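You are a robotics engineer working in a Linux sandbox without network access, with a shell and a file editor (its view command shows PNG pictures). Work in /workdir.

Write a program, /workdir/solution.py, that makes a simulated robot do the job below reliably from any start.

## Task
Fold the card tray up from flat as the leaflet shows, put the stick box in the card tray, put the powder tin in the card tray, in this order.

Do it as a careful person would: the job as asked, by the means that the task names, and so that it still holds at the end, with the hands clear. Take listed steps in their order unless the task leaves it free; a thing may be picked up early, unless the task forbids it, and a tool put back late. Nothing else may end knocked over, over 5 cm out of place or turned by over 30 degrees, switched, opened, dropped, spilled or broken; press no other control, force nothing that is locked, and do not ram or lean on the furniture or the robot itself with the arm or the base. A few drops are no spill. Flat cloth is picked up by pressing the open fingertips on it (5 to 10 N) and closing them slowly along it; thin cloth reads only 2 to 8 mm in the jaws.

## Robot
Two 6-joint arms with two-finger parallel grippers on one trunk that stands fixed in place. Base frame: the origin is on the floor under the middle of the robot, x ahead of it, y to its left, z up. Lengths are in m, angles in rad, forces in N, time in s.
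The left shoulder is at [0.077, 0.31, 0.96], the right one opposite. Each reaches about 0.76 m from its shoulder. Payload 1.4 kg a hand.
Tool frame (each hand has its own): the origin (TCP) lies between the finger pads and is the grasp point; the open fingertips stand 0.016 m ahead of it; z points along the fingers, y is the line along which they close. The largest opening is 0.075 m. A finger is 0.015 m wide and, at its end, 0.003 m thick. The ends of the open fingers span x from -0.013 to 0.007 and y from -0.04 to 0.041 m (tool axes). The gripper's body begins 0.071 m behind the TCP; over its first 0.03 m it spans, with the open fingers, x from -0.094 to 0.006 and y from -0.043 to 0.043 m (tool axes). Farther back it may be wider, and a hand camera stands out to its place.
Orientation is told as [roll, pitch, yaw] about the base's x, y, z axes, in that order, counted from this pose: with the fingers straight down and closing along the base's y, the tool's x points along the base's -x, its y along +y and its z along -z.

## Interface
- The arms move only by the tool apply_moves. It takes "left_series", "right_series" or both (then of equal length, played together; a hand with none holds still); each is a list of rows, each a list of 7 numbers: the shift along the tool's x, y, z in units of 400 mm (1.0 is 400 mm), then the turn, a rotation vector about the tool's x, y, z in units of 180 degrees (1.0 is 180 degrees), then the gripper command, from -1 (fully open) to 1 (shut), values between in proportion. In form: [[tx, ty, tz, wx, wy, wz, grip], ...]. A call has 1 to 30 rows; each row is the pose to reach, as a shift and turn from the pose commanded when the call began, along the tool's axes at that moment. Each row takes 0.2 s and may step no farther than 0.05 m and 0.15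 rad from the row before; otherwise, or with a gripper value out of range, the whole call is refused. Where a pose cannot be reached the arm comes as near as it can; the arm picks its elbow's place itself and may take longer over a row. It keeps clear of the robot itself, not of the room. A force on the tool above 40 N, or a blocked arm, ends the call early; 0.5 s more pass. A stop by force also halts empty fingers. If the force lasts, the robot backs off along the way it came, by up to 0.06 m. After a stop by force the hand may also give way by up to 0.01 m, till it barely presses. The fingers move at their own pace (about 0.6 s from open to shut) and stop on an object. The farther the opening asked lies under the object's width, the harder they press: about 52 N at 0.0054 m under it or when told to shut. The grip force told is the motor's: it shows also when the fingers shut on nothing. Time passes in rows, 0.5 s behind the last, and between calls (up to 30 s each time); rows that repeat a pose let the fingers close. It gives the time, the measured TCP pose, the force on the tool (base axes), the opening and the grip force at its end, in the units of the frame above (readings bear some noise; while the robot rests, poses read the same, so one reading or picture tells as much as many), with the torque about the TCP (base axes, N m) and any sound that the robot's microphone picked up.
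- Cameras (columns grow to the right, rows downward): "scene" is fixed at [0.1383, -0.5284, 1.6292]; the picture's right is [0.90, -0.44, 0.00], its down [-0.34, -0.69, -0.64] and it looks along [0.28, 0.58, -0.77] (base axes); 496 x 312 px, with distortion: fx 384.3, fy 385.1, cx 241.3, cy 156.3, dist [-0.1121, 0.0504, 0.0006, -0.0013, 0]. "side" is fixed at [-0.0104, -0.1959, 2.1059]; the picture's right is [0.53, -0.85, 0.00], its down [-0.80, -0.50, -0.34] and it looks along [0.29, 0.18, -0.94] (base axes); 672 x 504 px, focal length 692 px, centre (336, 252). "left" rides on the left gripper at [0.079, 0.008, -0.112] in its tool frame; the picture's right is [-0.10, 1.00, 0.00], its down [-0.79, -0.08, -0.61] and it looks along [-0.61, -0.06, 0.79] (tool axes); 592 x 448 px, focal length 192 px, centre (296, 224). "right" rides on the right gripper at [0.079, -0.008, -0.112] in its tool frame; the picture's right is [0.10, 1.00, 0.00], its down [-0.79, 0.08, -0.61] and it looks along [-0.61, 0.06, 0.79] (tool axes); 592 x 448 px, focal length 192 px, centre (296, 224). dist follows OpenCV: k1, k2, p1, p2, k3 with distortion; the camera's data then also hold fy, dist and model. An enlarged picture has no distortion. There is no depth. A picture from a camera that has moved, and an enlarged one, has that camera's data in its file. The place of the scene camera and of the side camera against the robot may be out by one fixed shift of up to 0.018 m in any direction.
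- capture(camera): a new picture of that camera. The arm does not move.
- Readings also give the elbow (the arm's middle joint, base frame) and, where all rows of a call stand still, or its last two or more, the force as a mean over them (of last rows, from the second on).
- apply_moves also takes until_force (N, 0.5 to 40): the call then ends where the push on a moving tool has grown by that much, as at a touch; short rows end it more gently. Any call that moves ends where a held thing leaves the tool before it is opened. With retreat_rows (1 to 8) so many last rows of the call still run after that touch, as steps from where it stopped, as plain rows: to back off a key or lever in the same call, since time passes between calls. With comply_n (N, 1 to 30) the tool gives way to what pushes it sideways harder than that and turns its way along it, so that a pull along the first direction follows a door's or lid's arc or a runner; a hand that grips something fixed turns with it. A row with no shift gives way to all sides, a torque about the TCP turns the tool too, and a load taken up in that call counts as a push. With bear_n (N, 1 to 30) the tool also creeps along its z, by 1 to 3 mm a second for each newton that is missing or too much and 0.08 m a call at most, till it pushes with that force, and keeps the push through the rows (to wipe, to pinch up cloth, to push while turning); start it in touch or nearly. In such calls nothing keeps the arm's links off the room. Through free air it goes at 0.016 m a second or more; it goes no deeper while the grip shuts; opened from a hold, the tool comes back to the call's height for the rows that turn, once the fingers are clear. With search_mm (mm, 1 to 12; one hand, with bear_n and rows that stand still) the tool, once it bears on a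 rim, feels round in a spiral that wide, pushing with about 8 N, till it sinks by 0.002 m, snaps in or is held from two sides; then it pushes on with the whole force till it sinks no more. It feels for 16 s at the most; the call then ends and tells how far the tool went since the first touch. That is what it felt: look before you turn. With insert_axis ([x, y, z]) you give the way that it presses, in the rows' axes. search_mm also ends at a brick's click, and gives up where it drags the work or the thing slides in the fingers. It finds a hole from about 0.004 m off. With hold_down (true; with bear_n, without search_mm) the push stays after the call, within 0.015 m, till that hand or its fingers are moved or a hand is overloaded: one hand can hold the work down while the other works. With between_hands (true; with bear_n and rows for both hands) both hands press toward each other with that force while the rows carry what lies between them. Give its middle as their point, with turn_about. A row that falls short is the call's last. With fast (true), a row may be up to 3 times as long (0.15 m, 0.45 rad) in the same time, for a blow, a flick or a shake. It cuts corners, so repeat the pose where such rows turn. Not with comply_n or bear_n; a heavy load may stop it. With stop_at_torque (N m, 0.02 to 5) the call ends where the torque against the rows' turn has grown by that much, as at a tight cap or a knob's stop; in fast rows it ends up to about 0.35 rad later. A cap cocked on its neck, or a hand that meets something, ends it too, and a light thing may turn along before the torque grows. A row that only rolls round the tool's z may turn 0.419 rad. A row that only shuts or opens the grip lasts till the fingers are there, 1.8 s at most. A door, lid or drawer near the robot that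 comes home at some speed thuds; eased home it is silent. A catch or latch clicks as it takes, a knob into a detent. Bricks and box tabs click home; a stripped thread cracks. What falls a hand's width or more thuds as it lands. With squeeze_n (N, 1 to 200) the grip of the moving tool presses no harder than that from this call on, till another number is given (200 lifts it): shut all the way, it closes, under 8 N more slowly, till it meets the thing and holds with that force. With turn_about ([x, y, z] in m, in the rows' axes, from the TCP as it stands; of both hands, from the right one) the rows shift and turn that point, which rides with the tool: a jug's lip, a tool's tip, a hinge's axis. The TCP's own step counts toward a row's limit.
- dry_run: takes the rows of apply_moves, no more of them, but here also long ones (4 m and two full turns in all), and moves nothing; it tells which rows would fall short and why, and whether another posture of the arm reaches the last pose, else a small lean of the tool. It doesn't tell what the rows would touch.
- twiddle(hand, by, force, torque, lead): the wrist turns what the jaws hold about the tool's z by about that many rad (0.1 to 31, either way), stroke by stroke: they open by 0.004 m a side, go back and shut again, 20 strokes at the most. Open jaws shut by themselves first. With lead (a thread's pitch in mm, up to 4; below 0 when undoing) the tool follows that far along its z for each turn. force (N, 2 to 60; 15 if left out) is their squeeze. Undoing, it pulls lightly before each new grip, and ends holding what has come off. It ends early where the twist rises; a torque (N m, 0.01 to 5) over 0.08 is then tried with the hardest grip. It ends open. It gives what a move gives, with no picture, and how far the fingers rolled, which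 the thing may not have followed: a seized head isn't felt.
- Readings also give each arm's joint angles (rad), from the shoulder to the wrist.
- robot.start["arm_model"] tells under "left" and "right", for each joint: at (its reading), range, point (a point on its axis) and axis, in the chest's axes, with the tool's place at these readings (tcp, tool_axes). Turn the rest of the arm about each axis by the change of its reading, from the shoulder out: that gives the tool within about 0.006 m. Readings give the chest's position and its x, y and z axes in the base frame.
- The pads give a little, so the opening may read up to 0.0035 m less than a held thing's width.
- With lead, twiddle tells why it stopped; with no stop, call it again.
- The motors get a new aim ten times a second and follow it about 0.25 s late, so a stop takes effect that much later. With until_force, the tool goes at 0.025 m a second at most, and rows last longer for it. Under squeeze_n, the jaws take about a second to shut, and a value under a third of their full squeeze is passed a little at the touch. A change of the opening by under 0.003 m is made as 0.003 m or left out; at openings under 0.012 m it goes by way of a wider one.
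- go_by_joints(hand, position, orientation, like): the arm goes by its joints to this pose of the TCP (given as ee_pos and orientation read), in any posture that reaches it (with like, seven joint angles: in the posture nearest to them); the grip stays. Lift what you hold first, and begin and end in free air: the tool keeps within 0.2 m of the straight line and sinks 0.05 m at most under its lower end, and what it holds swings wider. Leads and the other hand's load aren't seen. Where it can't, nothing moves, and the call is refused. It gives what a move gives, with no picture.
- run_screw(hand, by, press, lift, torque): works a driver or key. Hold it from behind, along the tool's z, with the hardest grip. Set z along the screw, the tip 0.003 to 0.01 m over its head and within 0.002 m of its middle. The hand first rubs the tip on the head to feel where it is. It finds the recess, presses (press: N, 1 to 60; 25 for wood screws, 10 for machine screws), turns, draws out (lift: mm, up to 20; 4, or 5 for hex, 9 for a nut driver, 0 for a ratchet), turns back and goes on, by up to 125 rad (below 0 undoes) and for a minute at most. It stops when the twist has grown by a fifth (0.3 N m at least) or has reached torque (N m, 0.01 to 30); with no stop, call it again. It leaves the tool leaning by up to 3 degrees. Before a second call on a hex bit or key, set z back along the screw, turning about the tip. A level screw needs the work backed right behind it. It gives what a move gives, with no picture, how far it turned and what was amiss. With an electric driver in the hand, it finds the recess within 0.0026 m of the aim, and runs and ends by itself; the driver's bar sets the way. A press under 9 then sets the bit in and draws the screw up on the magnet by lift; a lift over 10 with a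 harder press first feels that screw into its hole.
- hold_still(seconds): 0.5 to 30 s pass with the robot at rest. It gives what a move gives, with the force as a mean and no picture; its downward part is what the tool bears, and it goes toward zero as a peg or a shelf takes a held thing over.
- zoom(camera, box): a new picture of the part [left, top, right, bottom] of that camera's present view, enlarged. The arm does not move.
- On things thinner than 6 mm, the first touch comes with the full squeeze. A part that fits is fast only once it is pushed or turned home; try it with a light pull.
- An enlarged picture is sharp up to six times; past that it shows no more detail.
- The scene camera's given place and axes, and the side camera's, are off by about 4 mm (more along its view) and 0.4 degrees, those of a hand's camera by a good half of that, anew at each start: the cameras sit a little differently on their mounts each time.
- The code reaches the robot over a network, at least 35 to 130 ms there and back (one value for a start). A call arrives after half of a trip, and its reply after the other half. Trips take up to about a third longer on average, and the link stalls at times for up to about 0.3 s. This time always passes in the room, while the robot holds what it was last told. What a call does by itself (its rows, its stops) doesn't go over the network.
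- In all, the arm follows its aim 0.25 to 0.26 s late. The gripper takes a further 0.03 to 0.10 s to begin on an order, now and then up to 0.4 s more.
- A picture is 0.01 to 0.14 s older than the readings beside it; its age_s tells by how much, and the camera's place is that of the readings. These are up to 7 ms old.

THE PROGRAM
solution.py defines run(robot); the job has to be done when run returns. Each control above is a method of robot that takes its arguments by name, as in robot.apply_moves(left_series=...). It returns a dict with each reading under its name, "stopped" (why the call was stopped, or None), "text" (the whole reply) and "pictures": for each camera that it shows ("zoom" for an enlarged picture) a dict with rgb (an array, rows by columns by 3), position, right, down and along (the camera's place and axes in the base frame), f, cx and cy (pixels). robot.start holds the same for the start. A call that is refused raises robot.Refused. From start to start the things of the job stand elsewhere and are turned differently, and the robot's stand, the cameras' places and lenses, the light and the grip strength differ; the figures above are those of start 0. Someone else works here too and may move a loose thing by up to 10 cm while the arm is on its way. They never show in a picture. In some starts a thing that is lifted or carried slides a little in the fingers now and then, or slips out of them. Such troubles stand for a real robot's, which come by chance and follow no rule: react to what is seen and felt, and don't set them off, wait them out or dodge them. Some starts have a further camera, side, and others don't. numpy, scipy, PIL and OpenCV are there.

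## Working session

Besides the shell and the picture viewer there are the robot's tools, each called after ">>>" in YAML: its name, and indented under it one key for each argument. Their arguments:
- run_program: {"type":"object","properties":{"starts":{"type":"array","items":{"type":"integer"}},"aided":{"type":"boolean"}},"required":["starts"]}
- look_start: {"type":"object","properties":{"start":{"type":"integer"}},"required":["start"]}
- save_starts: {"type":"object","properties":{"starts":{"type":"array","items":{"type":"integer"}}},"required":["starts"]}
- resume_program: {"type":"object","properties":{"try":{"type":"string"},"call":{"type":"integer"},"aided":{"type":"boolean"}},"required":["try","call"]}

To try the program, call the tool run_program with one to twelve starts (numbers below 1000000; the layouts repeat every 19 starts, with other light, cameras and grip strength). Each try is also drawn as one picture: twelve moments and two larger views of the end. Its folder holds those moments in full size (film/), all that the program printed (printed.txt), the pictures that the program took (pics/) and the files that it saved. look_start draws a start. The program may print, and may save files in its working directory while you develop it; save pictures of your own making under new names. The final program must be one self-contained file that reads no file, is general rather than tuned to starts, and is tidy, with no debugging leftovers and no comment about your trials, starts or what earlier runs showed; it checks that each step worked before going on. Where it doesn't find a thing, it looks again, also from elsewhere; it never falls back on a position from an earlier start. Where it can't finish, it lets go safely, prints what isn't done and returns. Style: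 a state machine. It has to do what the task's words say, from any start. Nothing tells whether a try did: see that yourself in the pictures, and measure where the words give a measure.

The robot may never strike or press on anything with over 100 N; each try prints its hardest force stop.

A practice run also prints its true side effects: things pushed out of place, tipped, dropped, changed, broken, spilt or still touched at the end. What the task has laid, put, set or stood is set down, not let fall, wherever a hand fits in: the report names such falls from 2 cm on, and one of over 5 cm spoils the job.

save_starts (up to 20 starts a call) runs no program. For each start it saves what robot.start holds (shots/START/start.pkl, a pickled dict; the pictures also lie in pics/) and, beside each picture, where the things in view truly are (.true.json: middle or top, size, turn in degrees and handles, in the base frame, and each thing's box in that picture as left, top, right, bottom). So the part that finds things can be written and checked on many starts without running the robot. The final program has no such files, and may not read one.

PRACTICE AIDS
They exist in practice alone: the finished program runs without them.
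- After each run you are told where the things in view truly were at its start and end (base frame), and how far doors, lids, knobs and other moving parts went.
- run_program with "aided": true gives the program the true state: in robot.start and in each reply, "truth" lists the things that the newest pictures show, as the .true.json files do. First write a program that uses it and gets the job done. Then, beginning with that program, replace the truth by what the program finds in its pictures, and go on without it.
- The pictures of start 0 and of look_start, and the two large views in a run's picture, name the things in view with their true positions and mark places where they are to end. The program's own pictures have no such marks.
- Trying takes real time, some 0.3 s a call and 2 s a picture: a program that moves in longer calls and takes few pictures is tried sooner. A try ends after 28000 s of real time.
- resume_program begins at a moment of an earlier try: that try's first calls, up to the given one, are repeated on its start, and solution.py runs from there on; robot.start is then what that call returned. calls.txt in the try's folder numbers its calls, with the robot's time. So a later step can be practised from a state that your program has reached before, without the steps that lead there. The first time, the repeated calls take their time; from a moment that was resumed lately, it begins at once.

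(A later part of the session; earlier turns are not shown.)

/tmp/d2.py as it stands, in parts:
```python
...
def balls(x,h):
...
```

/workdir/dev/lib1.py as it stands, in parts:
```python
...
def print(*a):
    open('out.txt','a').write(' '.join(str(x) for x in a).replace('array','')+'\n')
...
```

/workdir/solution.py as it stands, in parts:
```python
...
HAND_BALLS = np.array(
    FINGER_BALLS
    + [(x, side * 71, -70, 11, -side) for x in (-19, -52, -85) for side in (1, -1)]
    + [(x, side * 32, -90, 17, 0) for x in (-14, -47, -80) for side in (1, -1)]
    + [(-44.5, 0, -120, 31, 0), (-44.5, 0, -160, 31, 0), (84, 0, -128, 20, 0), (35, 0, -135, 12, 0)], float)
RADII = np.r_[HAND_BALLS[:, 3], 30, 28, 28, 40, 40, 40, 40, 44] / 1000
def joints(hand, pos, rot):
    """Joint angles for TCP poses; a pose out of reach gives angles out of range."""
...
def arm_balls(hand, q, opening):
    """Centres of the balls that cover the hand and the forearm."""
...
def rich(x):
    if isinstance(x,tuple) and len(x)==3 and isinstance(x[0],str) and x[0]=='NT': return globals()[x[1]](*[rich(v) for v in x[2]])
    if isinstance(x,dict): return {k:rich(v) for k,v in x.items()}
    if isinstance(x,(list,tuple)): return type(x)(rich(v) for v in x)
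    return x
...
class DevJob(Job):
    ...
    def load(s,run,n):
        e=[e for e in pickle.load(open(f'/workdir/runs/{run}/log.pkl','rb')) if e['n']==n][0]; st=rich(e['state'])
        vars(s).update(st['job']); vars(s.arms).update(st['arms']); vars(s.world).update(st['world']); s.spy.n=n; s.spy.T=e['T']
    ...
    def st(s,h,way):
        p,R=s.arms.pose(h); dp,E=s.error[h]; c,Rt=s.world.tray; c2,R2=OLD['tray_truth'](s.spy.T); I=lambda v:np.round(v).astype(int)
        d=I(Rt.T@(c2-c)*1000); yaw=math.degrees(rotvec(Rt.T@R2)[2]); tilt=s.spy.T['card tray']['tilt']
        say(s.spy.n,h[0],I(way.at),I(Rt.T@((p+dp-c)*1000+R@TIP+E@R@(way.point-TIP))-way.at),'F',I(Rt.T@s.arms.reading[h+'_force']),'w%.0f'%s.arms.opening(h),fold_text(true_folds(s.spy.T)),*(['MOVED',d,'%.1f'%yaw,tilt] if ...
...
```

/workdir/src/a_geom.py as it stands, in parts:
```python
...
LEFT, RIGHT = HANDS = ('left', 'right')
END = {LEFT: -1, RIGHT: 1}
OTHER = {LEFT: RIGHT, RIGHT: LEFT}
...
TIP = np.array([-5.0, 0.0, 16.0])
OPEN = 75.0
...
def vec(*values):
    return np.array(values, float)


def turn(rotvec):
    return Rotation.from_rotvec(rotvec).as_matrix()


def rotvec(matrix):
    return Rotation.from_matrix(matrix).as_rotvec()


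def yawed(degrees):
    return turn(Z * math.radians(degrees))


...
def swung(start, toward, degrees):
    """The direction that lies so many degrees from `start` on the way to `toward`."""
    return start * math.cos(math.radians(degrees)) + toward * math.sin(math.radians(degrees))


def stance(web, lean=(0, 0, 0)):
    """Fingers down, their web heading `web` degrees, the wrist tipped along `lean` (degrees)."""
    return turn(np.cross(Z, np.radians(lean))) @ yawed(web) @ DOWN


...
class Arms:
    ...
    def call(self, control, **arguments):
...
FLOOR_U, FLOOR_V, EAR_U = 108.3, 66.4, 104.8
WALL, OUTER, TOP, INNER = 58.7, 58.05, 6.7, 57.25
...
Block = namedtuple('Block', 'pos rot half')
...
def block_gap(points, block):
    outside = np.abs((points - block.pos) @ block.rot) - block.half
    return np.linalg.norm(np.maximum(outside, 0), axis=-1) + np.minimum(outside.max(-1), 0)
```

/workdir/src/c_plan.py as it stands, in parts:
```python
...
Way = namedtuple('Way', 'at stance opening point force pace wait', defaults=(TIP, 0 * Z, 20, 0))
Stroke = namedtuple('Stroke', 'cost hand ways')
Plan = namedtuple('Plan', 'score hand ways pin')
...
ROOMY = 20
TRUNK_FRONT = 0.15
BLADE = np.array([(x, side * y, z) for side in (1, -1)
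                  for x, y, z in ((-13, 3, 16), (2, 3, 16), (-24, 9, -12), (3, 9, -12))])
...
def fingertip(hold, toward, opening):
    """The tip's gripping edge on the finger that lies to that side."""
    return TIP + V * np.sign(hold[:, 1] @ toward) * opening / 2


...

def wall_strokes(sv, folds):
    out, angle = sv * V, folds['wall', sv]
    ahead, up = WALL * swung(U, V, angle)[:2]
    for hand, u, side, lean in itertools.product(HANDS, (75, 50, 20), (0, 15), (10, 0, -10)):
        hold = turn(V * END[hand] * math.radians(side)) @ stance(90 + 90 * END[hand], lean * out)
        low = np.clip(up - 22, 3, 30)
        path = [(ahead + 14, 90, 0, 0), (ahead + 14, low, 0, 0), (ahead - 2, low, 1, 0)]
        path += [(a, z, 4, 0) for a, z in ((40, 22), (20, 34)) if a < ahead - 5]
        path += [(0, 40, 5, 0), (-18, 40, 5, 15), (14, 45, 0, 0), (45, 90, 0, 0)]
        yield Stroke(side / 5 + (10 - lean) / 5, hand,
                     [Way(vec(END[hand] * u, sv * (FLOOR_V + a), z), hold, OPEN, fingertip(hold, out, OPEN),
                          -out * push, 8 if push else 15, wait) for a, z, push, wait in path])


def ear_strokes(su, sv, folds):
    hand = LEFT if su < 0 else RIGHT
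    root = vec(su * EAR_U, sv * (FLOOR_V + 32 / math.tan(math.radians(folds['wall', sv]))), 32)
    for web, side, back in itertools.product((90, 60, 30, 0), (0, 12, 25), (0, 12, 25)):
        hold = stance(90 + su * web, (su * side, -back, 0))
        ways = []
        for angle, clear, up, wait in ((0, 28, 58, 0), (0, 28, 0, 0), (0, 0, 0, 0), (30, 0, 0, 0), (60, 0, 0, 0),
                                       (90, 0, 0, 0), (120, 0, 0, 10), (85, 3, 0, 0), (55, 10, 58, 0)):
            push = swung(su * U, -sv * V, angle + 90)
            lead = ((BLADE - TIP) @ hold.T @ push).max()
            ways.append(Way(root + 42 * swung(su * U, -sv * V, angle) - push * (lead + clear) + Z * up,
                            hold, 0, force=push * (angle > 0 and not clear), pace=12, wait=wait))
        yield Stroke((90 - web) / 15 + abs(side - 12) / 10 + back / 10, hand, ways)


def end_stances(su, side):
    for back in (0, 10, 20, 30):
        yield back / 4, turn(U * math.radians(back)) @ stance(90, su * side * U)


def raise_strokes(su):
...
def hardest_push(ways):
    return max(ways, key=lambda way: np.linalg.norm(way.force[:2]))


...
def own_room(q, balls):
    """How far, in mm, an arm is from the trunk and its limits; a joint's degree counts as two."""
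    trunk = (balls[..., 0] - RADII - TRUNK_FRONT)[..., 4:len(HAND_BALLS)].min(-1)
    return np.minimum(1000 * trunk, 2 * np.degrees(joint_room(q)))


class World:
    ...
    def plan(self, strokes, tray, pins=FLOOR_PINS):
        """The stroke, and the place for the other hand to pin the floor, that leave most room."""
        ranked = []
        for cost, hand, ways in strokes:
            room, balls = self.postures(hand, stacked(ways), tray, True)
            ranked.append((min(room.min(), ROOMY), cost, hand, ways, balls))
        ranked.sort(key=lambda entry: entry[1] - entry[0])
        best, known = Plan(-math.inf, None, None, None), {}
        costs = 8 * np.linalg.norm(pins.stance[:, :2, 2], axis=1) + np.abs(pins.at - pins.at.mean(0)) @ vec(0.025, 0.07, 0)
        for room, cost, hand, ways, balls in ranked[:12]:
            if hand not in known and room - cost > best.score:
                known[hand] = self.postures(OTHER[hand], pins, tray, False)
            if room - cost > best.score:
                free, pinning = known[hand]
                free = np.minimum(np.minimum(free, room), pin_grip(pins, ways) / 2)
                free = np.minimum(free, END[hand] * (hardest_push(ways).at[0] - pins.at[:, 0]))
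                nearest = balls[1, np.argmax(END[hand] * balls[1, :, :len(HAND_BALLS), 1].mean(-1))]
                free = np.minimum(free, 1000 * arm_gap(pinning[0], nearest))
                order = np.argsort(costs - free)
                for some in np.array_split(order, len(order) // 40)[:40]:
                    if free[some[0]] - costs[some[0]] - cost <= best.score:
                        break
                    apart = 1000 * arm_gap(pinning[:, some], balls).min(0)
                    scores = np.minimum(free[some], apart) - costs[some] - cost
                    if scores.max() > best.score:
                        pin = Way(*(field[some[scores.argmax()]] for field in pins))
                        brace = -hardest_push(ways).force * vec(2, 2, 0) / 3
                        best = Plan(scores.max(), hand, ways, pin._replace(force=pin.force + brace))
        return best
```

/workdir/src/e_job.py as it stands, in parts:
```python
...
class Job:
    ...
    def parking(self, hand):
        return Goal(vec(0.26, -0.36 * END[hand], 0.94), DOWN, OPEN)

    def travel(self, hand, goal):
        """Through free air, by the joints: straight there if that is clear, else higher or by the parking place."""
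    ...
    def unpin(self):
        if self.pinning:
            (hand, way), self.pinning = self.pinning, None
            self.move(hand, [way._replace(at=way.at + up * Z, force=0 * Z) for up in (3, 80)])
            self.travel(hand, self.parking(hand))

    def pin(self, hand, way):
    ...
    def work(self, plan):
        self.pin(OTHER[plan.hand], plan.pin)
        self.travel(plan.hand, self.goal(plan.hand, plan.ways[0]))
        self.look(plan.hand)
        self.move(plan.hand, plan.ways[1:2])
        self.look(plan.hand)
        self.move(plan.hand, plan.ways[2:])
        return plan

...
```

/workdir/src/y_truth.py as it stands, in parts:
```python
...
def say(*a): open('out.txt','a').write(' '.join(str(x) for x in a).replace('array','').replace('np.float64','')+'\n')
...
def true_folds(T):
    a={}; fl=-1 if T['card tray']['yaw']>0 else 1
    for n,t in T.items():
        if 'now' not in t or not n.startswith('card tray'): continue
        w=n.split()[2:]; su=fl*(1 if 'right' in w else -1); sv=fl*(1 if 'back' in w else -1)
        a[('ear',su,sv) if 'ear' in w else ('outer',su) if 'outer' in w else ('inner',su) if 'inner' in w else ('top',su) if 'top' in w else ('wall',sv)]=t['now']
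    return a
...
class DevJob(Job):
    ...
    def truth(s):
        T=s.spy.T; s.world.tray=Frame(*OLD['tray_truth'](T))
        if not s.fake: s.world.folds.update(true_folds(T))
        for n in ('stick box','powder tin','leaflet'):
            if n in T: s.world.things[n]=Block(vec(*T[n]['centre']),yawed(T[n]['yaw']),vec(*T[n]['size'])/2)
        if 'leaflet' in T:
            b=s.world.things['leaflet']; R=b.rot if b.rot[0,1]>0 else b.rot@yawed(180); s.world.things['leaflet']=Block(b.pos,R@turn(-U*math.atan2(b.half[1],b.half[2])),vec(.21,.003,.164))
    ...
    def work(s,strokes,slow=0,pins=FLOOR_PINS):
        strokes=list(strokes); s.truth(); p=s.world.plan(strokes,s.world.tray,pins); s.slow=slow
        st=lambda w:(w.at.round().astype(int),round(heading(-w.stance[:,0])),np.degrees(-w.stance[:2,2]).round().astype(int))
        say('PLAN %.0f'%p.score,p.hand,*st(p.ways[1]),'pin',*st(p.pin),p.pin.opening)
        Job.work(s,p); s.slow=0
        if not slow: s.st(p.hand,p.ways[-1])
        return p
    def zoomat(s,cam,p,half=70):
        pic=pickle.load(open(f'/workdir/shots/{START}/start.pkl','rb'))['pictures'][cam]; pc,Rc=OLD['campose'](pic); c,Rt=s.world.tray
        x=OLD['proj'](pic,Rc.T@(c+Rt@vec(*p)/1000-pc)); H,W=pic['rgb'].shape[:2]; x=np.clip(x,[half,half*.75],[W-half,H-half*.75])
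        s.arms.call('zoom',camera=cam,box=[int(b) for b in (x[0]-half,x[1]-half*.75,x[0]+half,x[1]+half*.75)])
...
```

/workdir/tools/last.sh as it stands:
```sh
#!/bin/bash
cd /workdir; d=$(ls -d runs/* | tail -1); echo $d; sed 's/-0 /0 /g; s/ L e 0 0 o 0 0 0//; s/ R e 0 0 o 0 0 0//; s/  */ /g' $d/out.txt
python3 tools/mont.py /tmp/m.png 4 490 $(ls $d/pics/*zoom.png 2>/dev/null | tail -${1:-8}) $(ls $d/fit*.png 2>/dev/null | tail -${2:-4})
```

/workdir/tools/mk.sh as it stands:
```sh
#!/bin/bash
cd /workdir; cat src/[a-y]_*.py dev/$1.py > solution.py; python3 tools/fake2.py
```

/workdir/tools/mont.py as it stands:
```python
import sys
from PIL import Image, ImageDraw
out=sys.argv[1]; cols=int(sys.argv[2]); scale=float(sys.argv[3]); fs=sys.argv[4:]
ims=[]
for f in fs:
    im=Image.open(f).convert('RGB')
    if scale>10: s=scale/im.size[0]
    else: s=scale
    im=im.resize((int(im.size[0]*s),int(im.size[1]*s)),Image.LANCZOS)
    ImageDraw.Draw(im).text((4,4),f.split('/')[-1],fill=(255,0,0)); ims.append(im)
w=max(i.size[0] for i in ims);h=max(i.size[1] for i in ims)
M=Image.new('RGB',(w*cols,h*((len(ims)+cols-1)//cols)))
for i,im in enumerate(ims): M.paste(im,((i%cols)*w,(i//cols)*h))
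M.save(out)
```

View /tmp/m.png

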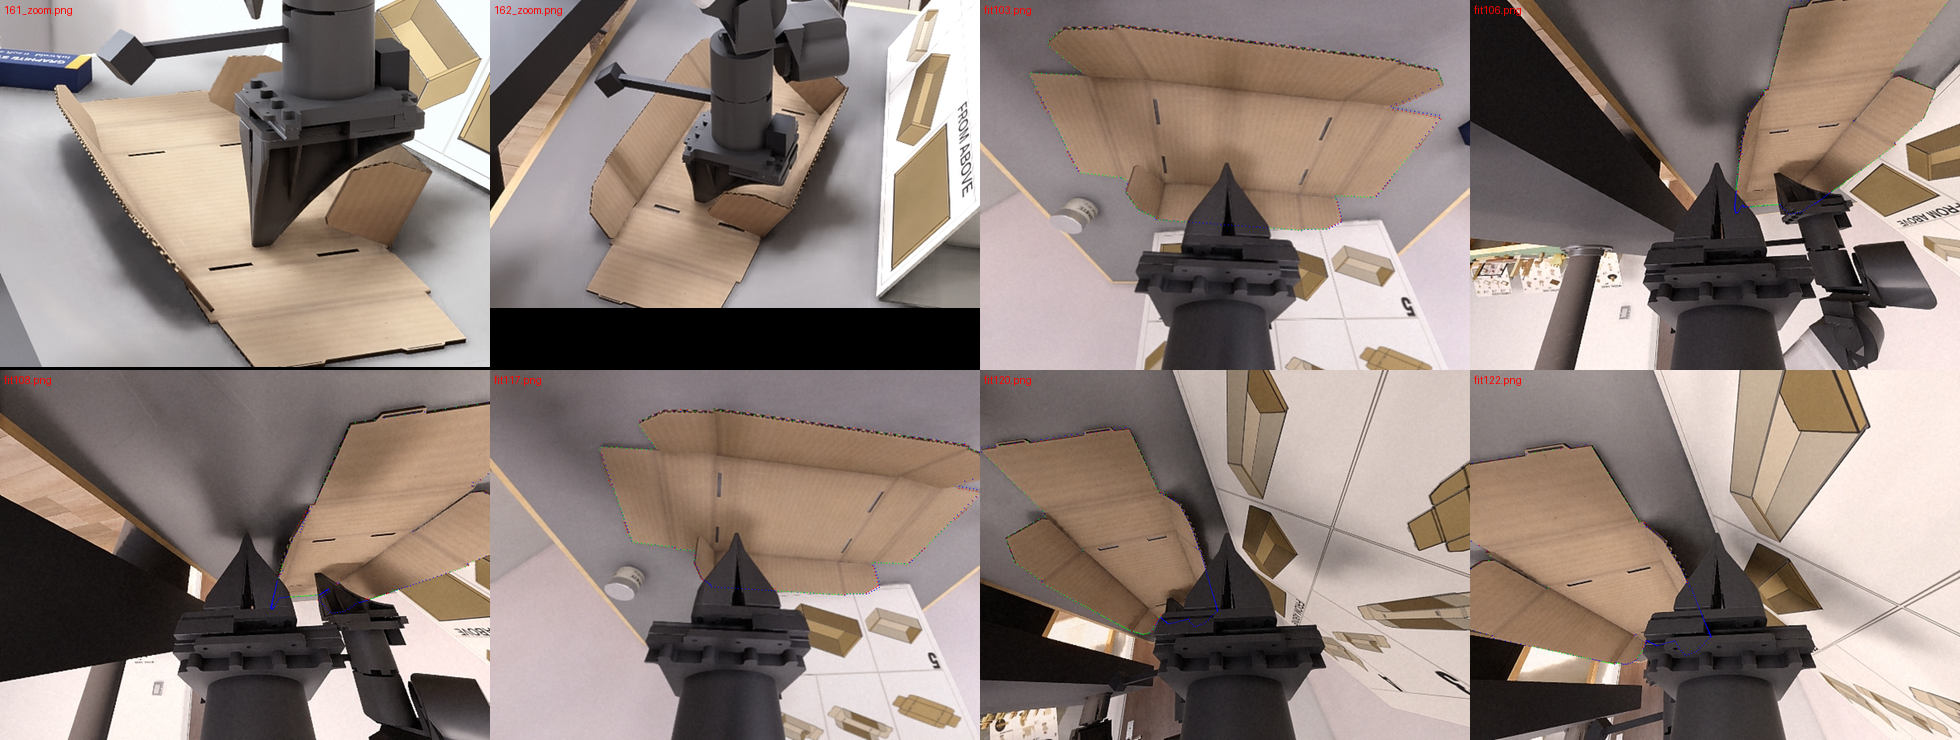

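```bash
cd /workdir
python3 - <<'E'
p='src/c_plan.py'; s=open(p).read()
a=s.index("def wall_strokes"); b=s.index("def end_stances")
s=s[:a]+'''def wall_strokes(sv, folds):
    """Pushes a long wall over. The finger rises with the edge, which would jam against it otherwise."""
    out, start = sv * V, folds['wall', sv]
    for hand, u, side, lean in itertools.product(HANDS, (75, 50, 20), (0, 15), (10, 0, -10)):
        hold = turn(V * END[hand] * math.radians(side)) @ stance(90 + 90 * END[hand], lean * out)

        def edge(angle, clear, up, push=0, wait=0):
            return Way(vec(END[hand] * u, sv * (FLOOR_V + clear), up) + WALL * swung(out, Z, angle), hold, OPEN,
                       fingertip(hold, out, OPEN), push * swung(out, Z, min(angle, 90) + 90), 8 if push else 15, wait)

        bite = min(22, WALL * math.sin(math.radians(start)) - 3)
        ways = [edge(start, 14, 60), edge(start, 14, -bite), edge(start, 0, -bite, 0.5)]
        ways += [edge(angle, 0, -min(bite, 14), 2.5) for angle in (35, 50, 70) if angle > start + 5]
        ways += [edge(90, 0, -16, 4), edge(115, 4, -12, 6, 15), edge(75, 0, -12), edge(60, 15, 40)]
        yield Stroke(side / 5 + (10 - lean) / 5, hand, ways)


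def ear_strokes(su, sv, folds):
    hand = LEFT if su < 0 else RIGHT
    rise, inward = (swung(sv * V, Z, folds['wall', sv] + more) for more in (0, 90))
    root = vec(su * EAR_U, sv * FLOOR_V, 0) + 30 * rise
    for web, side, back in itertools.product((90, 60, 30, 0), (0, 12, 25), (0, 12, 25)):
        hold = stance(90 + su * web, (su * side, -back, 0))
        ways = []
        for angle, clear, up, wait in ((-30, 16, 78, 0), (-30, 16, 0, 0), (-30, 0, 0, 0), (0, 0, 2, 0), (30, 0, 0, 0),
                                       (60, 0, -3, 0), (90, 0, -6, 0), (125, 0, -6, 10), (85, 3, -6, 0), (55, 10, 50, 0)):
            push = swung(su * U, -sv * V, max(angle, 0) + 90)
            lead = ((BLADE - TIP) @ hold.T @ push).max()
            ways.append(Way(root + 42 * swung(su * U, inward, angle) - push * (lead + clear) + Z * up,
                            hold, 0, force=push * (angle > 0 and not clear), pace=12, wait=wait))
        yield Stroke((90 - web) / 15 + abs(side - 12) / 10 + back / 10, hand, ways)


'''+s[b:]
open(p,'w').write(s)
E
cat > dev/e9.py <<'E'
STATE=('037_start16',126); START=16
def exp(g):
    f=g.world.folds
    g.work(wall_strokes(-1,f),5)
    for su in (-1,1):
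        g.work(ear_strokes(su,-1,f),5)
        if g.fake: f['ear',su,-1]=70
    g.zoomat('side',(0,0,20),110); g.zoomat('scene',(0,0,20),80)
    g.work(raise_strokes(1),13)
    g.zoomat('side',(0,0,20),110); g.zoomat('scene',(0,0,20),80)
E
tools/mk.sh e9
```

```text
PLAN 11 right [  75 -114   26] 180 [  0 -10] pin [-20   0   2] 117 [-27   0] 0
PLAN 17 left [-141 -126   12] 0 [-24   0] pin [20  0  2] 90 [0 0] 0
PLAN 16 right [ 141 -134   12] 149 [12  0] pin [-80   0   2] 60 [0 0] 0
PLAN 19 right [240   0  12] 90 [5 0] pin [-50   0   2] 120 [0 0] 0
calls 200 rows 605 4.1 s
```

>>> resume_program:
  try: "037_start16"
  call: 126
  aided: true

```text
start 16: the program ran to its end; ended at 393 s after 7 calls; force stops 0; side effects: card tray is still touched; picture: runs/038_start16/film.png
truly, at the start (base frame, m): card tray middle [0.376, 0.059, 0.743], turned -70.0 degrees; stick box middle [0.294, 0.352, 0.753], turned 146.0 degrees; card tray inside top [0.379, 0.06, 0.745], turned -70.0 degrees; powder tin middle [0.504, -0.207, 0.764], turned -92.0 degrees; card tray left outer wall middle [0.329, 0.189, 0.743], turned to 0.0 degrees (shut 90.0, open 0.0); card tray left wall top middle [0.319, 0.219, 0.743], turned to 0.0 degrees (shut 90.0, open 0.0); card tray left inner wall middle [0.308, 0.249, 0.743], turned to 0.0 degrees (shut 90.0, open 0.0); card tray left back ear middle [0.419, 0.217, 0.743], turned to 0.0 degrees (shut 90.0, open 0.0); card tray left front ear middle [0.242, 0.154, 0.743], turned to 0.0 degrees (shut 90.0, open 0.0); card tray back wall middle [0.466, 0.091, 0.743], turned to 0.0 degrees (shut 90.0, open 0.0); card tray front wall middle [0.285, 0.027, 0.743], turned to 0.0 degrees (shut 90.0, open 0.0);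 leaflet middle [0.62, 0.127, 0.874], turned -80.0 degrees; card tray right outer wall middle [0.422, -0.071, 0.743], turned to 0.0 degrees (shut 90.0, open 0.0); card tray right back ear middle [0.51, -0.036, 0.743], turned to 0.0 degrees (shut 90.0, open 0.0); card tray right front ear middle [0.332, -0.1, 0.743], turned to 0.0 degrees (shut 90.0, open 0.0); card tray right wall top middle [0.433, -0.101, 0.743], turned to 0.0 degrees (shut 90.0, open 0.0)
truly, at the end (base frame, m): card tray middle [0.377, 0.043, 0.743], turned -91.0 degrees; stick box middle [0.294, 0.352, 0.753], turned 146.0 degrees; card tray inside top [0.381, 0.043, 0.745], turned -91.0 degrees; powder tin middle [0.504, -0.207, 0.764], turned -92.0 degrees; card tray front wall middle [0.294, 0.045, 0.767], turned to 54.6 degrees (shut 90.0, open 0.0); card tray left front ear middle [0.3, 0.179, 0.768], turned to 7.8 degrees (shut 90.0, open 0.0); card tray left outer wall middle [0.379, 0.181, 0.743], turned to 0.0 degrees (shut 90.0, open 0.0); card tray left back ear middle [0.434, 0.154, 0.782], turned to 76.3 degrees (shut 90.0, open 0.0); card tray back wall middle [0.458, 0.042, 0.769], turned to 60.4 degrees (shut 90.0, open 0.0); card tray left wall top middle [0.38, 0.213, 0.743], turned to 0.0 degrees (shut 90.0, open 0.0); card tray left inner wall middle [0.381, 0.245, 0.743], turned to -0.0 degrees (shut 90.0, open 0.0); card tray right back ear middle [0.43, -0.071, 0.782], turned to 73.2 degrees (shut 90.0, open 0.0); card tray right front ear middle [0.294, -0.09, 0.767], turned to 3.8 degrees (shut 90.0, open 0.0); card tray right outer wall middle [0.374, -0.094, 0.743], turned to 0.2 degrees (shut 90.0, open 0.0); card tray right wall top middle [0.374, -0.127, 0.743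], turned to -0.0 degrees (shut 90.0, open 0.0); card tray right inner wall middle [0.373, -0.159, 0.744], turned to -0.0 degrees (shut 90.0, open 0.0)
truly, parts that move: card tray left outer wall turns from 90 (shut) to 0 (open) degrees: 0 at the start, 0 to 0.6 on the way, 0 at the end; card tray left wall top turns from 90 (shut) to 0 (open) degrees: 0 at the start, 0 to 0 on the way, 0 at the end; card tray left inner wall turns from 90 (shut) to 0 (open) degrees: 0 at the start, 0 to 0 on the way, -0 at the end; card tray left back ear turns from 90 (shut) to 0 (open) degrees: 0 at the start, 0 to 130.3 on the way, 76.3 at the end; card tray left front ear turns from 90 (shut) to 0 (open) degrees: 0 at the start, -1.9 to 7.8 on the way, 7.8 at the end; card tray back wall turns from 90 (shut) to 0 (open) degrees: 0 at the start, 0 to 91.1 on the way, 60.4 at the end; card tray front wall turns from 90 (shut) to 0 (open) degrees: 0 at the start, 0 to 94.3 on the way, 54.6 at the end; card tray right outer wall turns from 90 (shut) to 0 (open) degrees: 0 at the start, 0 to 0.6 on the way, 0.2 at the end
```

```bash
cd /workdir && tools/last.sh 4 0
```

```text
runs/038_start16
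PLAN 5 right [ 50 -114 26] 180 [ 0 -10] pin [-50 -25 2] 120 [-32 -18] 40
TROUBLE 133 the left arm stopped short: row 17 (row 17: the arm would meet the robot's body; short by 0.004 m and 0.017 rad)Traceback (most recent call last):
  File "/workdir/tools/mont.py", line 11, in <module>
    w=max(i.size[0] for i in ims);h=max(i.size[1] for i in ims)
ValueError: max() iterable argument is empty
```

View /tmp/m.png

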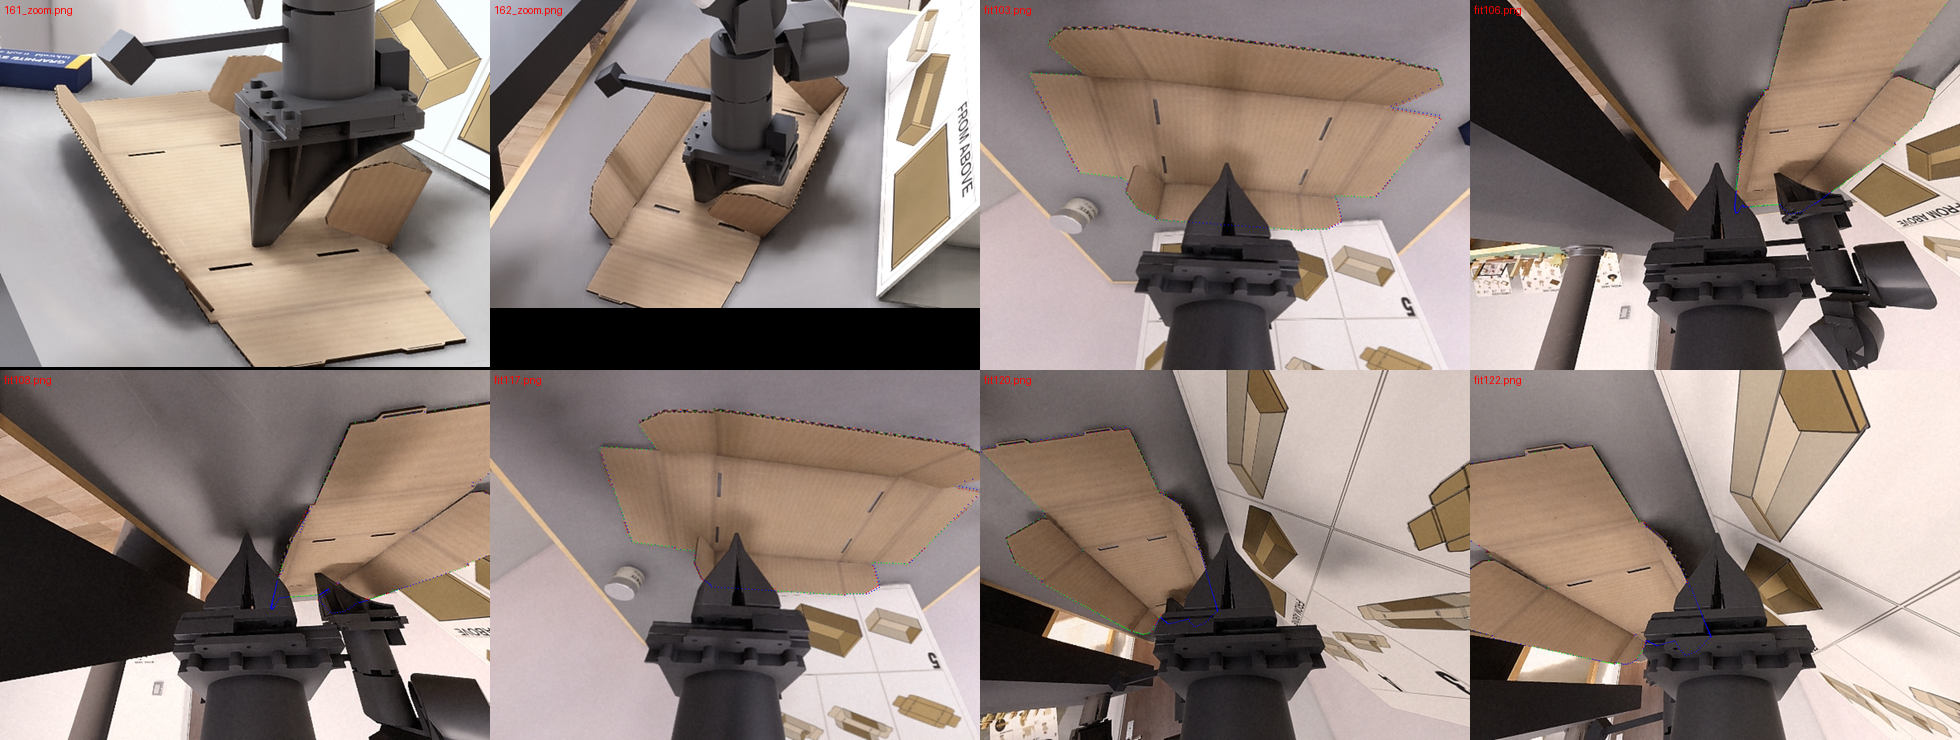

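```bash
cd /workdir && cat > /tmp/t.py <<'E'
exec(open('/workdir/solution.py').read())
for run in ('036_start16','038_start16'):
    L=pickle.load(open(f'/workdir/runs/{run}/log.pkl','rb')); e=L[-1]; st=rich(e['state']); g=st['arms']['sent']['left']
    q=joints('left',g.pos,g.rot); b=arm_balls('left',q,g.opening); i=np.argsort(b[:,0]-RADII)[:6]
    print(np.degrees(q).round(),i,len(HAND_BALLS)); print(np.c_[b[i],RADII[i]]); print([ (k,v) for k,v in e['r'].items() if 'reach' in k])
E
python3 /tmp/t.py; tail -3 runs/038_start16/calls.txt | cut -c1-200; tail -1 runs/036_start16/calls.txt | cut -c1-200
```

```text
[-29.  31. 152.  -5.  -2.  80.] [28 14 33 34 29 20] 30
[[0.1585 0.0977 0.8321 0.02  ]
 [0.17   0.2198 0.7691 0.011 ]
 [0.2026 0.2195 1.138  0.04  ]
 [0.2119 0.2142 1.0835 0.04  ]
 [0.1893 0.136  0.8381 0.012 ]
 [0.1965 0.1922 0.7908 0.017 ]]
[('left hand out of reach, approached as far as the arm can', "row 15 (row 15: the arm would meet the robot's body; short by 0.006 m and 0.017 rad)")]
[-19.  38. 145. -10. -19.  51.] [28 33 29 34 35  8] 30
[[0.1762 0.1474 0.835  0.02  ]
 [0.2422 0.239  1.1182 0.04  ]
 [0.2178 0.174  0.8329 0.012 ]
 [0.2519 0.2357 1.0637 0.04  ]
 [0.2616 0.2325 1.0091 0.04  ]
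 [0.2364 0.1968 0.7427 0.014 ]]
[('left hand out of reach, approached as far as the arm can', "row 17 (row 17: the arm would meet the robot's body; short by 0.004 m and 0.017 rad)")]
131 389.1 s apply_moves
132 389.2 s capture
133 393.3 s apply_moves
51 148.0 s apply_moves
```

```bash
cd /workdir && cat > dev/e7.py <<'E'
STATE=None; START=16
import re
def exp(g):
    s=g.arms.sent[LEFT]
    for web in (90,0):
      for z in (.62,.66,.7,.74,.78,.82,.86,.9,.95):
        o=[]
        for y in (-.1,0,.1,.2,.3,.4):
            xs=np.linspace(.35,.147,30); R=yawed(-90)@stance(web)
            rows=[np.r_[s.rot.T@(vec(x,y,z)-s.pos)/.4,rotvec(s.rot.T@R)/math.pi,1].tolist() for x in xs]
            r=g.arms.call('dry_run',left_series=rows); t=r.get('text','')
            m=re.search(r"row (\d+): ([^;]*);",t)
            if not m: o.append('-'); continue
            k=int(m.group(1))-1; b=arm_balls(LEFT,joints(LEFT,vec(xs[k],y,z),R),0); i=(b[:,0]-RADII)[:30].argmin()
            o.append('%3d@%3d%s'%(1000*(b[i,0]-RADII[i]),1000*b[i,2],'B' if 'body' in m.group(2) else '?'))
        say(web,z,*o)
    say(t[:400])
E
tools/mk.sh e7
```

```text
calls 108 rows 0 0.2 s
```

>>> run_program:
  starts: [16]
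  aided: true

```text
start 16: the program ran to its end; ended at 7 s after 108 calls; force stops 0; side effects: none; picture: runs/039_start16/film.png
truly, at the start (base frame, m): card tray middle [0.376, 0.059, 0.743], turned -70.0 degrees; stick box middle [0.294, 0.352, 0.753], turned 146.0 degrees; card tray inside top [0.379, 0.06, 0.745], turned -70.0 degrees; powder tin middle [0.504, -0.207, 0.764], turned -92.0 degrees; card tray left outer wall middle [0.329, 0.189, 0.743], turned to 0.0 degrees (shut 90.0, open 0.0); card tray left wall top middle [0.319, 0.219, 0.743], turned to 0.0 degrees (shut 90.0, open 0.0); card tray left inner wall middle [0.308, 0.249, 0.743], turned to 0.0 degrees (shut 90.0, open 0.0); card tray left back ear middle [0.419, 0.217, 0.743], turned to 0.0 degrees (shut 90.0, open 0.0); card tray left front ear middle [0.242, 0.154, 0.743], turned to 0.0 degrees (shut 90.0, open 0.0); card tray back wall middle [0.466, 0.091, 0.743], turned to 0.0 degrees (shut 90.0, open 0.0); card tray front wall middle [0.285, 0.027, 0.743], turned to 0.0 degrees (shut 90.0, open 0.0); leaflet middle [0.62, 0.127, 0.874], turned -80.0 degrees; card tray right outer wall middle [0.422, -0.071, 0.743], turned to 0.0 degrees (shut 90.0, open 0.0); card tray right back ear middle [0.51, -0.036, 0.743], turned to 0.0 degrees (shut 90.0, open 0.0); card tray right front ear middle [0.332, -0.1, 0.743], turned to 0.0 degrees (shut 90.0, open 0.0); card tray right wall top middle [0.433, -0.101, 0.743], turned to 0.0 degrees (shut 90.0, open 0.0)
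truly, at the end (base frame, m): card tray middle [0.376, 0.059, 0.743], turned -70.0 degrees; stick box middle [0.294, 0.352, 0.753], turned 146.0 degrees; card tray inside top [0.379, 0.06, 0.745], turned -70.0 degrees; powder tin middle [0.504, -0.207, 0.764], turned -92.0 degrees; card tray left outer wall middle [0.329, 0.189, 0.743], turned to 0.0 degrees (shut 90.0, open 0.0); card tray left wall top middle [0.319, 0.219, 0.743], turned to 0.0 degrees (shut 90.0, open 0.0); card tray left inner wall middle [0.308, 0.249, 0.743], turned to 0.0 degrees (shut 90.0, open 0.0); card tray left back ear middle [0.419, 0.217, 0.743], turned to 0.0 degrees (shut 90.0, open 0.0); card tray left front ear middle [0.242, 0.154, 0.743], turned to 0.0 degrees (shut 90.0, open 0.0); card tray back wall middle [0.466, 0.091, 0.743], turned to 0.0 degrees (shut 90.0, open 0.0); card tray front wall middle [0.285, 0.027, 0.743], turned to 0.0 degrees (shut 90.0, open 0.0); leaflet middle [0.62, 0.127, 0.874], turned -80.0 degrees; card tray right outer wall middle [0.422, -0.071, 0.743], turned to 0.0 degrees (shut 90.0, open 0.0); card tray right back ear middle [0.51, -0.036, 0.743], turned to 0.0 degrees (shut 90.0, open 0.0); card tray right front ear middle [0.332, -0.1, 0.743], turned to 0.0 degrees (shut 90.0, open 0.0); card tray right wall top middle [0.433, -0.101, 0.743], turned to 0.0 degrees (shut 90.0, open 0.0)
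truly, parts that move: card tray left outer wall turns from 90 (shut) to 0 (open) degrees: 0 at the start, 0 to 0 on the way, 0 at the end; card tray left wall top turns from 90 (shut) to 0 (open) degrees: 0 at the start, 0 to 0 on the way, 0 at the end; card tray left inner wall turns from 90 (shut) to 0 (open) degrees: 0 at the start, 0 to 0 on the way, 0 at the end; card tray left back ear turns from 90 (shut) to 0 (open) degrees: 0 at the start, 0 to 0 on the way, 0 at the end; card tray left front ear turns from 90 (shut) to 0 (open) degrees: 0 at the start, 0 to 0 on the way, 0 at the end; card tray back wall turns from 90 (shut) to 0 (open) degrees: 0 at the start, 0 to 0 on the way, 0 at the end; card tray front wall turns from 90 (shut) to 0 (open) degrees: 0 at the start, 0 to 0 on the way, 0 at the end; card tray right outer wall turns from 90 (shut) to 0 (open) degrees: 0 at the start, 0 to 0 on the way, 0 at the end
```

```bash
cd /workdir && cat $(ls -d runs/* | tail -1)/out.txt
```

```text
90 0.62  57@748B  78@748B  56@748B  57@747B  56@748B  50@748B
90 0.66 141@788B 141@788B 141@788B 141@788B 141@788B 140@788B
90 0.7 155@828B 154@828B 155@828B 154@828B 154@827B 155@828B
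90 0.74 155@867B 155@868B 147@868B 148@868B 148@867B 148@868B
90 0.78  63@908B  63@908B  63@908B  63@908B  92@908B  57@908B
90 0.82  63@948B  63@948B  63@948B  64@948B 120@948B  56@948B
90 0.86 243@986?  63@988B  63@988B  63@987B 113@988B  56@988B
90 0.9 230@1019? - - - 105@1027B -
90 0.95 199@1045? - - -  49@1077B -
0 0.62 265@691? 121@690B 121@690B 121@690B 121@690B 121@690B
0 0.66 107@730B 107@730B 107@730B 106@730B 106@729B 106@730B
0 0.7 107@770B 107@770B 107@770B 106@770B 106@769B 106@769B
0 0.74 141@810B 142@810B 141@809B 142@809B 141@809B 141@809B
0 0.78 141@850B 142@850B 141@850B 142@850B 141@850B 142@850B
0 0.82 265@889? 134@890B 135@890B 134@890B 135@890B 134@890B
0 0.86 257@925? 121@930B 120@930B 120@930B 120@930B 120@930B
0 0.9 243@954? - - -  99@970B  99@969B
0 0.95 211@973? - - -  86@1020B  78@1020B
left hand would fall short: row 28, 29, 30 (row 28: the arm would meet the robot's body; short by 0.007 m and 0.0 rad; no clear posture reaches the last pose from here)
```

```bash
cd /workdir
python3 - <<'E'
p='src/c_plan.py'; s=open(p).read()
s=s.replace("TRUNK_FRONT = 0.15\n","TRUNK = Block(0.835 * Z, np.eye(3), vec(0.158, 1, 0.028)), Block(1.1 * Z, np.eye(3), vec(0.125, 1, 0.25))\n")
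s=s.replace("""    trunk = (balls[..., 0] - RADII - TRUNK_FRONT)[..., 4:len(HAND_BALLS)].min(-1)
""","""    trunk = (np.minimum(*(block_gap(balls, block) for block in TRUNK)) - RADII)[..., :len(HAND_BALLS)].min(-1)
""")
s=s.replace("""        best, known = Plan(-math.inf, None, None, None), {}
""","""        best, known = Plan(-math.inf, None, None, None), {}
        pins = pins._replace(force=pins.force - hardest_push(ways).force * vec(1, 1, 0) / 2)
""")
s=s.replace("""                        pin = Way(*(field[some[scores.argmax()]] for field in pins))
                        brace = -hardest_push(ways).force * vec(2, 2, 0) / 3
                        best = Plan(scores.max(), hand, ways, pin._replace(force=pin.force + brace))
""","""                        best = Plan(scores.max(), hand, ways, Way(*(field[some[scores.argmax()]] for field in pins)))
""")
open(p,'w').write(s)
p='src/y_truth.py'; s=open(p).read()
s=s.replace("        if not s.fake: s.world.folds.update(true_folds(T))","        if not s.fake or not s.spy.log: s.world.folds.update(true_folds(T))")
open(p,'w').write(s)
E
tools/mk.sh e9
```

```text
PLAN 3 right [  50 -114   26] 180 [  0 -10] pin [-50   0   2] 120 [-32 -18] 40
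PLAN 15 left [-141 -134   12] 31 [-12   0] pin [80  0  2] 90 [0 0] 0
PLAN 11 right [ 141 -134   12] 149 [12  0] pin [-80   0   2] 90 [0 0] 0
PLAN 18 right [240   0  12] 90 [5 0] pin [-80   0   2] 90 [0 0] 0
calls 194 rows 510 4.4 s
```

```bash
cd /workdir && python3 - <<'E'
p='src/c_plan.py'; s=open(p).read()
s=s.replace("""        best, known = Plan(-math.inf, None, None, None), {}
""","""        if pins is None:
            room, cost, hand, ways, _ = ranked[0]
            return Plan(room - cost, hand, ways, None)
        best, known = Plan(-math.inf, None, None, None), {}
""")
s=s.replace("def ear_strokes",'''def crease_strokes(sv, folds):
    """Grips a long wall that stands half up and tips it well past square."""
    out = sv * V
    for hand, u, side, angle in itertools.product(HANDS, (60, 30, 0), (0, 15), (120, 114, 108)):
        root = vec(END[hand] * u, sv * FLOOR_V, 0)

        def grip(angle, opening, ahead=0, up=0, down=0, pace=15, wait=0):
            hold = turn(U * sv * math.radians(angle - 90)) @ stance(90 + 90 * END[hand], END[hand] * side * U)
            return Way(root + 28 * swung(out, Z, angle) + ahead * out + up * Z, hold, opening, TIP, -down * Z, pace, wait)

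        yield Stroke(side / 5 + (120 - angle) / 2, hand,
                     [grip(90, OPEN, 22, 62), grip(90, OPEN, 22), grip(90, 0, pace=4, wait=0.5),
                      grip(angle, 0, down=5, wait=15), grip(85, 0), grip(90, OPEN, 15, pace=3), grip(90, OPEN, 15, 62)])


def ear_strokes''')
open(p,'w').write(s)
p='src/e_job.py'; s=open(p).read()
s=s.replace("""        self.pin(OTHER[plan.hand], plan.pin)
""","""        if plan.pin:
            self.pin(OTHER[plan.hand], plan.pin)
        else:
            self.unpin()
            self.travel(OTHER[plan.hand], self.parking(OTHER[plan.hand]))
""")
open(p,'w').write(s)
p='src/y_truth.py'; s=open(p).read()
s=s.replace("'pin',*st(p.pin),p.pin.opening)","*(['pin',*st(p.pin),p.pin.opening] if p.pin else []))")
open(p,'w').write(s)
E
sed -i 's/g.work(wall_strokes(-1,f),5)/g.work(crease_strokes(-1,f),1,None)/' dev/e9.py; tools/mk.sh e9
```

```text
PLAN 20 left [-60 -88  28] 0 [0 0]
PLAN 15 left [-141 -134   12] 31 [-12   0] pin [80  0  2] 90 [0 0] 0
PLAN 11 right [ 141 -134   12] 149 [12  0] pin [-80   0   2] 90 [0 0] 0
PLAN 18 right [240   0  12] 90 [5 0] pin [-80   0   2] 90 [0 0] 0
calls 191 rows 431 2.1 s
```

>>> resume_program:
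  try: "037_start16"
  call: 126
  aided: true

```text
start 16: the program ran to its end; ended at 556 s after 70 calls; force stops 0; side effects: card tray is still touched; picture: runs/040_start16/film.png
truly, at the start (base frame, m): card tray middle [0.376, 0.059, 0.743], turned -70.0 degrees; stick box middle [0.294, 0.352, 0.753], turned 146.0 degrees; card tray inside top [0.379, 0.06, 0.745], turned -70.0 degrees; powder tin middle [0.504, -0.207, 0.764], turned -92.0 degrees; card tray left outer wall middle [0.329, 0.189, 0.743], turned to 0.0 degrees (shut 90.0, open 0.0); card tray left wall top middle [0.319, 0.219, 0.743], turned to 0.0 degrees (shut 90.0, open 0.0); card tray left inner wall middle [0.308, 0.249, 0.743], turned to 0.0 degrees (shut 90.0, open 0.0); card tray left back ear middle [0.419, 0.217, 0.743], turned to 0.0 degrees (shut 90.0, open 0.0); card tray left front ear middle [0.242, 0.154, 0.743], turned to 0.0 degrees (shut 90.0, open 0.0); card tray back wall middle [0.466, 0.091, 0.743], turned to 0.0 degrees (shut 90.0, open 0.0); card tray front wall middle [0.285, 0.027, 0.743], turned to 0.0 degrees (shut 90.0, open 0.0); leaflet middle [0.62, 0.127, 0.874], turned -80.0 degrees; card tray right outer wall middle [0.422, -0.071, 0.743], turned to 0.0 degrees (shut 90.0, open 0.0); card tray right back ear middle [0.51, -0.036, 0.743], turned to 0.0 degrees (shut 90.0, open 0.0); card tray right front ear middle [0.332, -0.1, 0.743], turned to 0.0 degrees (shut 90.0, open 0.0); card tray right wall top middle [0.433, -0.101, 0.743], turned to 0.0 degrees (shut 90.0, open 0.0)
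truly, at the end (base frame, m): card tray middle [0.377, 0.042, 0.743], turned -91.0 degrees; stick box middle [0.294, 0.352, 0.753], turned 146.0 degrees; card tray inside top [0.381, 0.042, 0.745], turned -91.0 degrees; powder tin middle [0.504, -0.207, 0.764], turned -92.0 degrees; card tray left front ear middle [0.329, 0.155, 0.78], turned to 75.6 degrees (shut 90.0, open 0.0); card tray left outer wall middle [0.379, 0.179, 0.744], turned to 0.4 degrees (shut 90.0, open 0.0); card tray left back ear middle [0.434, 0.153, 0.782], turned to 76.2 degrees (shut 90.0, open 0.0); card tray left wall top middle [0.38, 0.212, 0.744], turned to 1.1 degrees (shut 90.0, open 0.0); card tray front wall middle [0.3, 0.043, 0.77], turned to 68.4 degrees (shut 90.0, open 0.0); card tray right inner wall middle [0.374, -0.14, 0.781], turned to 7.1 degrees (shut 90.0, open 0.0); card tray left inner wall middle [0.38, 0.244, 0.745], turned to 0.1 degrees (shut 90.0, open 0.0); card tray back wall middle [0.458, 0.041, 0.769], turned to 60.7 degrees (shut 90.0, open 0.0); card tray right front ear middle [0.325, -0.068, 0.78], turned to 78.7 degrees (shut 90.0, open 0.0); card tray right back ear middle [0.43, -0.073, 0.781], turned to 73.2 degrees (shut 90.0, open 0.0); card tray right wall top middle [0.374, -0.126, 0.752], turned to 51.0 degrees (shut 90.0, open 0.0); card tray right outer wall middle [0.375, -0.095, 0.746], turned to 6.0 degrees (shut 90.0, open 0.0)
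truly, parts that move: card tray left outer wall turns from 90 (shut) to 0 (open) degrees: 0 at the start, 0 to 0.7 on the way, 0.4 at the end; card tray left wall top turns from 90 (shut) to 0 (open) degrees: 0 at the start, 0 to 1.2 on the way, 1.1 at the end; card tray left inner wall turns from 90 (shut) to 0 (open) degrees: 0 at the start, 0 to 0.1 on the way, 0.1 at the end; card tray left back ear turns from 90 (shut) to 0 (open) degrees: 0 at the start, 0 to 76.4 on the way, 76.2 at the end; card tray left front ear turns from 90 (shut) to 0 (open) degrees: 0 at the start, 0 to 129.6 on the way, 75.6 at the end; card tray back wall turns from 90 (shut) to 0 (open) degrees: 0 at the start, 0 to 60.7 on the way, 60.7 at the end; card tray front wall turns from 90 (shut) to 0 (open) degrees: 0 at the start, 0 to 119.4 on the way, 68.4 at the end; card tray right outer wall turns from 90 (shut) to 0 (open) degrees: 0 at the start, -0.9 to 22.1 on the way, 6 at the end
```

```bash
cd /workdir && tools/last.sh 4 0
```

```text
runs/040_start16
PLAN 20 left [-60 -88 28] 0 [0 0]
135 l [-60 -66 28] [ 0 -1 5] F [-1 -4 3] w2 W 90 60 L e 8 76 o 1 0 0 R e 4 73 MOVED [5 0 0] -0.3 0
137 l [-60 -52 24] [1 2 7] F [-1 -4 9] w2 W 119 60 L e 1 76 o 0 1 0 R e 3 73 o -1 1 0 MOVED [4 2 0] 0.0 0
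138 l [-60 -69 28] [1 0 5] F [0 1 1] w2 W 85 60 L e 6 76 o 0 1 0 R e 3 73 o 0 1 0 MOVED [4 3 1] 0.3 0
139 l [-60 -81 28] [-1 -1 -1] F [-1 -2 -1] w75 W 70 60 L e 6 76 o 0 1 0 R e 3 73 o 0 1 0 MOVED [4 2 0] -0.0 0
140 l [-60 -81 90] [-1 -1 0] F [ 1 0 -2] w75 W 70 60 L e 6 76 o 0 1 0 R e 3 73 o 0 1 0 MOVED [4 2 0] -0.0 0
PLAN 16 left [-141 -134 12] 31 [-12 0] pin [80 0 2] 90 [0 0] 0
143 look r 134 0.37 [ 0 -3 4] [ 1.2 2.3 -1.1] True
149 l [-119 -49 43] [ 0 -4 0] F [-3 -4 1] w0 W 81 60 L e 80 76 o 0 1 0 R e 3 73 o 0 1 0
151 l [-90 -49 38] [ 0 -6 0] F [-3 -2 2] w0 W 76 60 L e 129 76 o 0 1 0 R e 3 73 o 0 1 0
152 l [-126 -51 43] [-2 -3 -1] F [ 1 -1 -1] w0 W 69 60 L e 79 76 o 0 1 0 R e 3 73 o 0 1 0
153 l [-149 -70 94] [-1 0 0] F [ 2 3 -1] w0 W 69 60 L e 76 76 o 0 1 0 R e 3 73 o 0 1 0
PLAN 16 right [ 141 -130 21] 148 [24 0] pin [-20 0 2] 90 [0 0] 0
158 look l 144 0.39 [ 4 -6 0] [-0.4 -0.3 0.3] True
164 r [112 -37 36] [ 2 -9 -2] F [ 5 -6 2] w0 W 92 60 L e 76 76 o 0 1 0 R e 98 73 o 0 1 0
166 r [ 85 -41 34] [ 0 -4 -1] F [3 0 1] w0 W 69 60 L e 76 76 o 0 1 0 R e 133 73 o 0 1 0
167 r [119 -38 36] [ 0 0 -1] F [ 1 -3 -1] w0 W 68 60 L e 76 76 o 0 1 0 R e 92 73 o 0 1 0
168 r [145 -55 90] [ 0 -1 0] F [-3 3 -1] w0 W 68 60 L e 76 76 o 0 1 0 R e 79 73 o 0 1 0
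PLAN 18 right [240 0 12] 90 [5 0] pin [-80 0 2] 90 [0 0] 0
175 look l 132 0.30 [ 4 -5 2] [-0.3 0.3 0.2] True
184 r [228 0 21] [-1 -1 -1] F [ 4 1 -3] w75 W 68 60 L e 76 76 o 0 1 0 R e 79 73 o 5 3 3
185 r [223 0 42] [-1 -1 0] F [ 3 2 -2] w75 W 68 60 L e 76 76 o 0 1 0 R e 79 73 o 10 8 8
186 r [214 0 61] [-2 -1 -2] F [ 4 1 -2] w75 W 68 60 L e 76 76 o 0 1 0 R e 79 73 o 14 15 14
187 r [204 0 55] [-2 0 2] F [1 0 3] w45 W 68 60 L e 76 76 o 0 1 0 R e 79 73 o 8 29 21
188 r [180 0 72] [ 0 -1 -1] F [ 7 -6 1] w45 W 68 60 L e 76 76 o 0 1 0 R e 79 73 o 13 43 22
189 r [156 0 82] [ 5 -1 -1] F [ 6 -4 0] w45 W 68 60 L e 76 76 o 0 1 0 R e 79 73 o 21 53 22
190 r [129 0 77] [ 5 -1 -1] F [ 6 -4 1] w45 W 68 60 L e 76 76 o 0 1 0 R e 79 73 o 22 81 21
192 r [103 0 52] [-19 4 2] F [ 3 -3 1] w45 W 68 61 L e 76 76 o 0 1 0 R e 79 73 o 6 51 7
193 r [139 0 85] [-1 -2 -2] F [-3 5 0] w45 W 68 61 L e 76 76 o 0 1 0 R e 79 73 o 6 51 7
194 r [191 0 143] [ 1 -3 -2] F [-2 2 -1] w45 W 68 61 L e 76 76 o 0 1 0 R e 79 73 o 6 51 7
```

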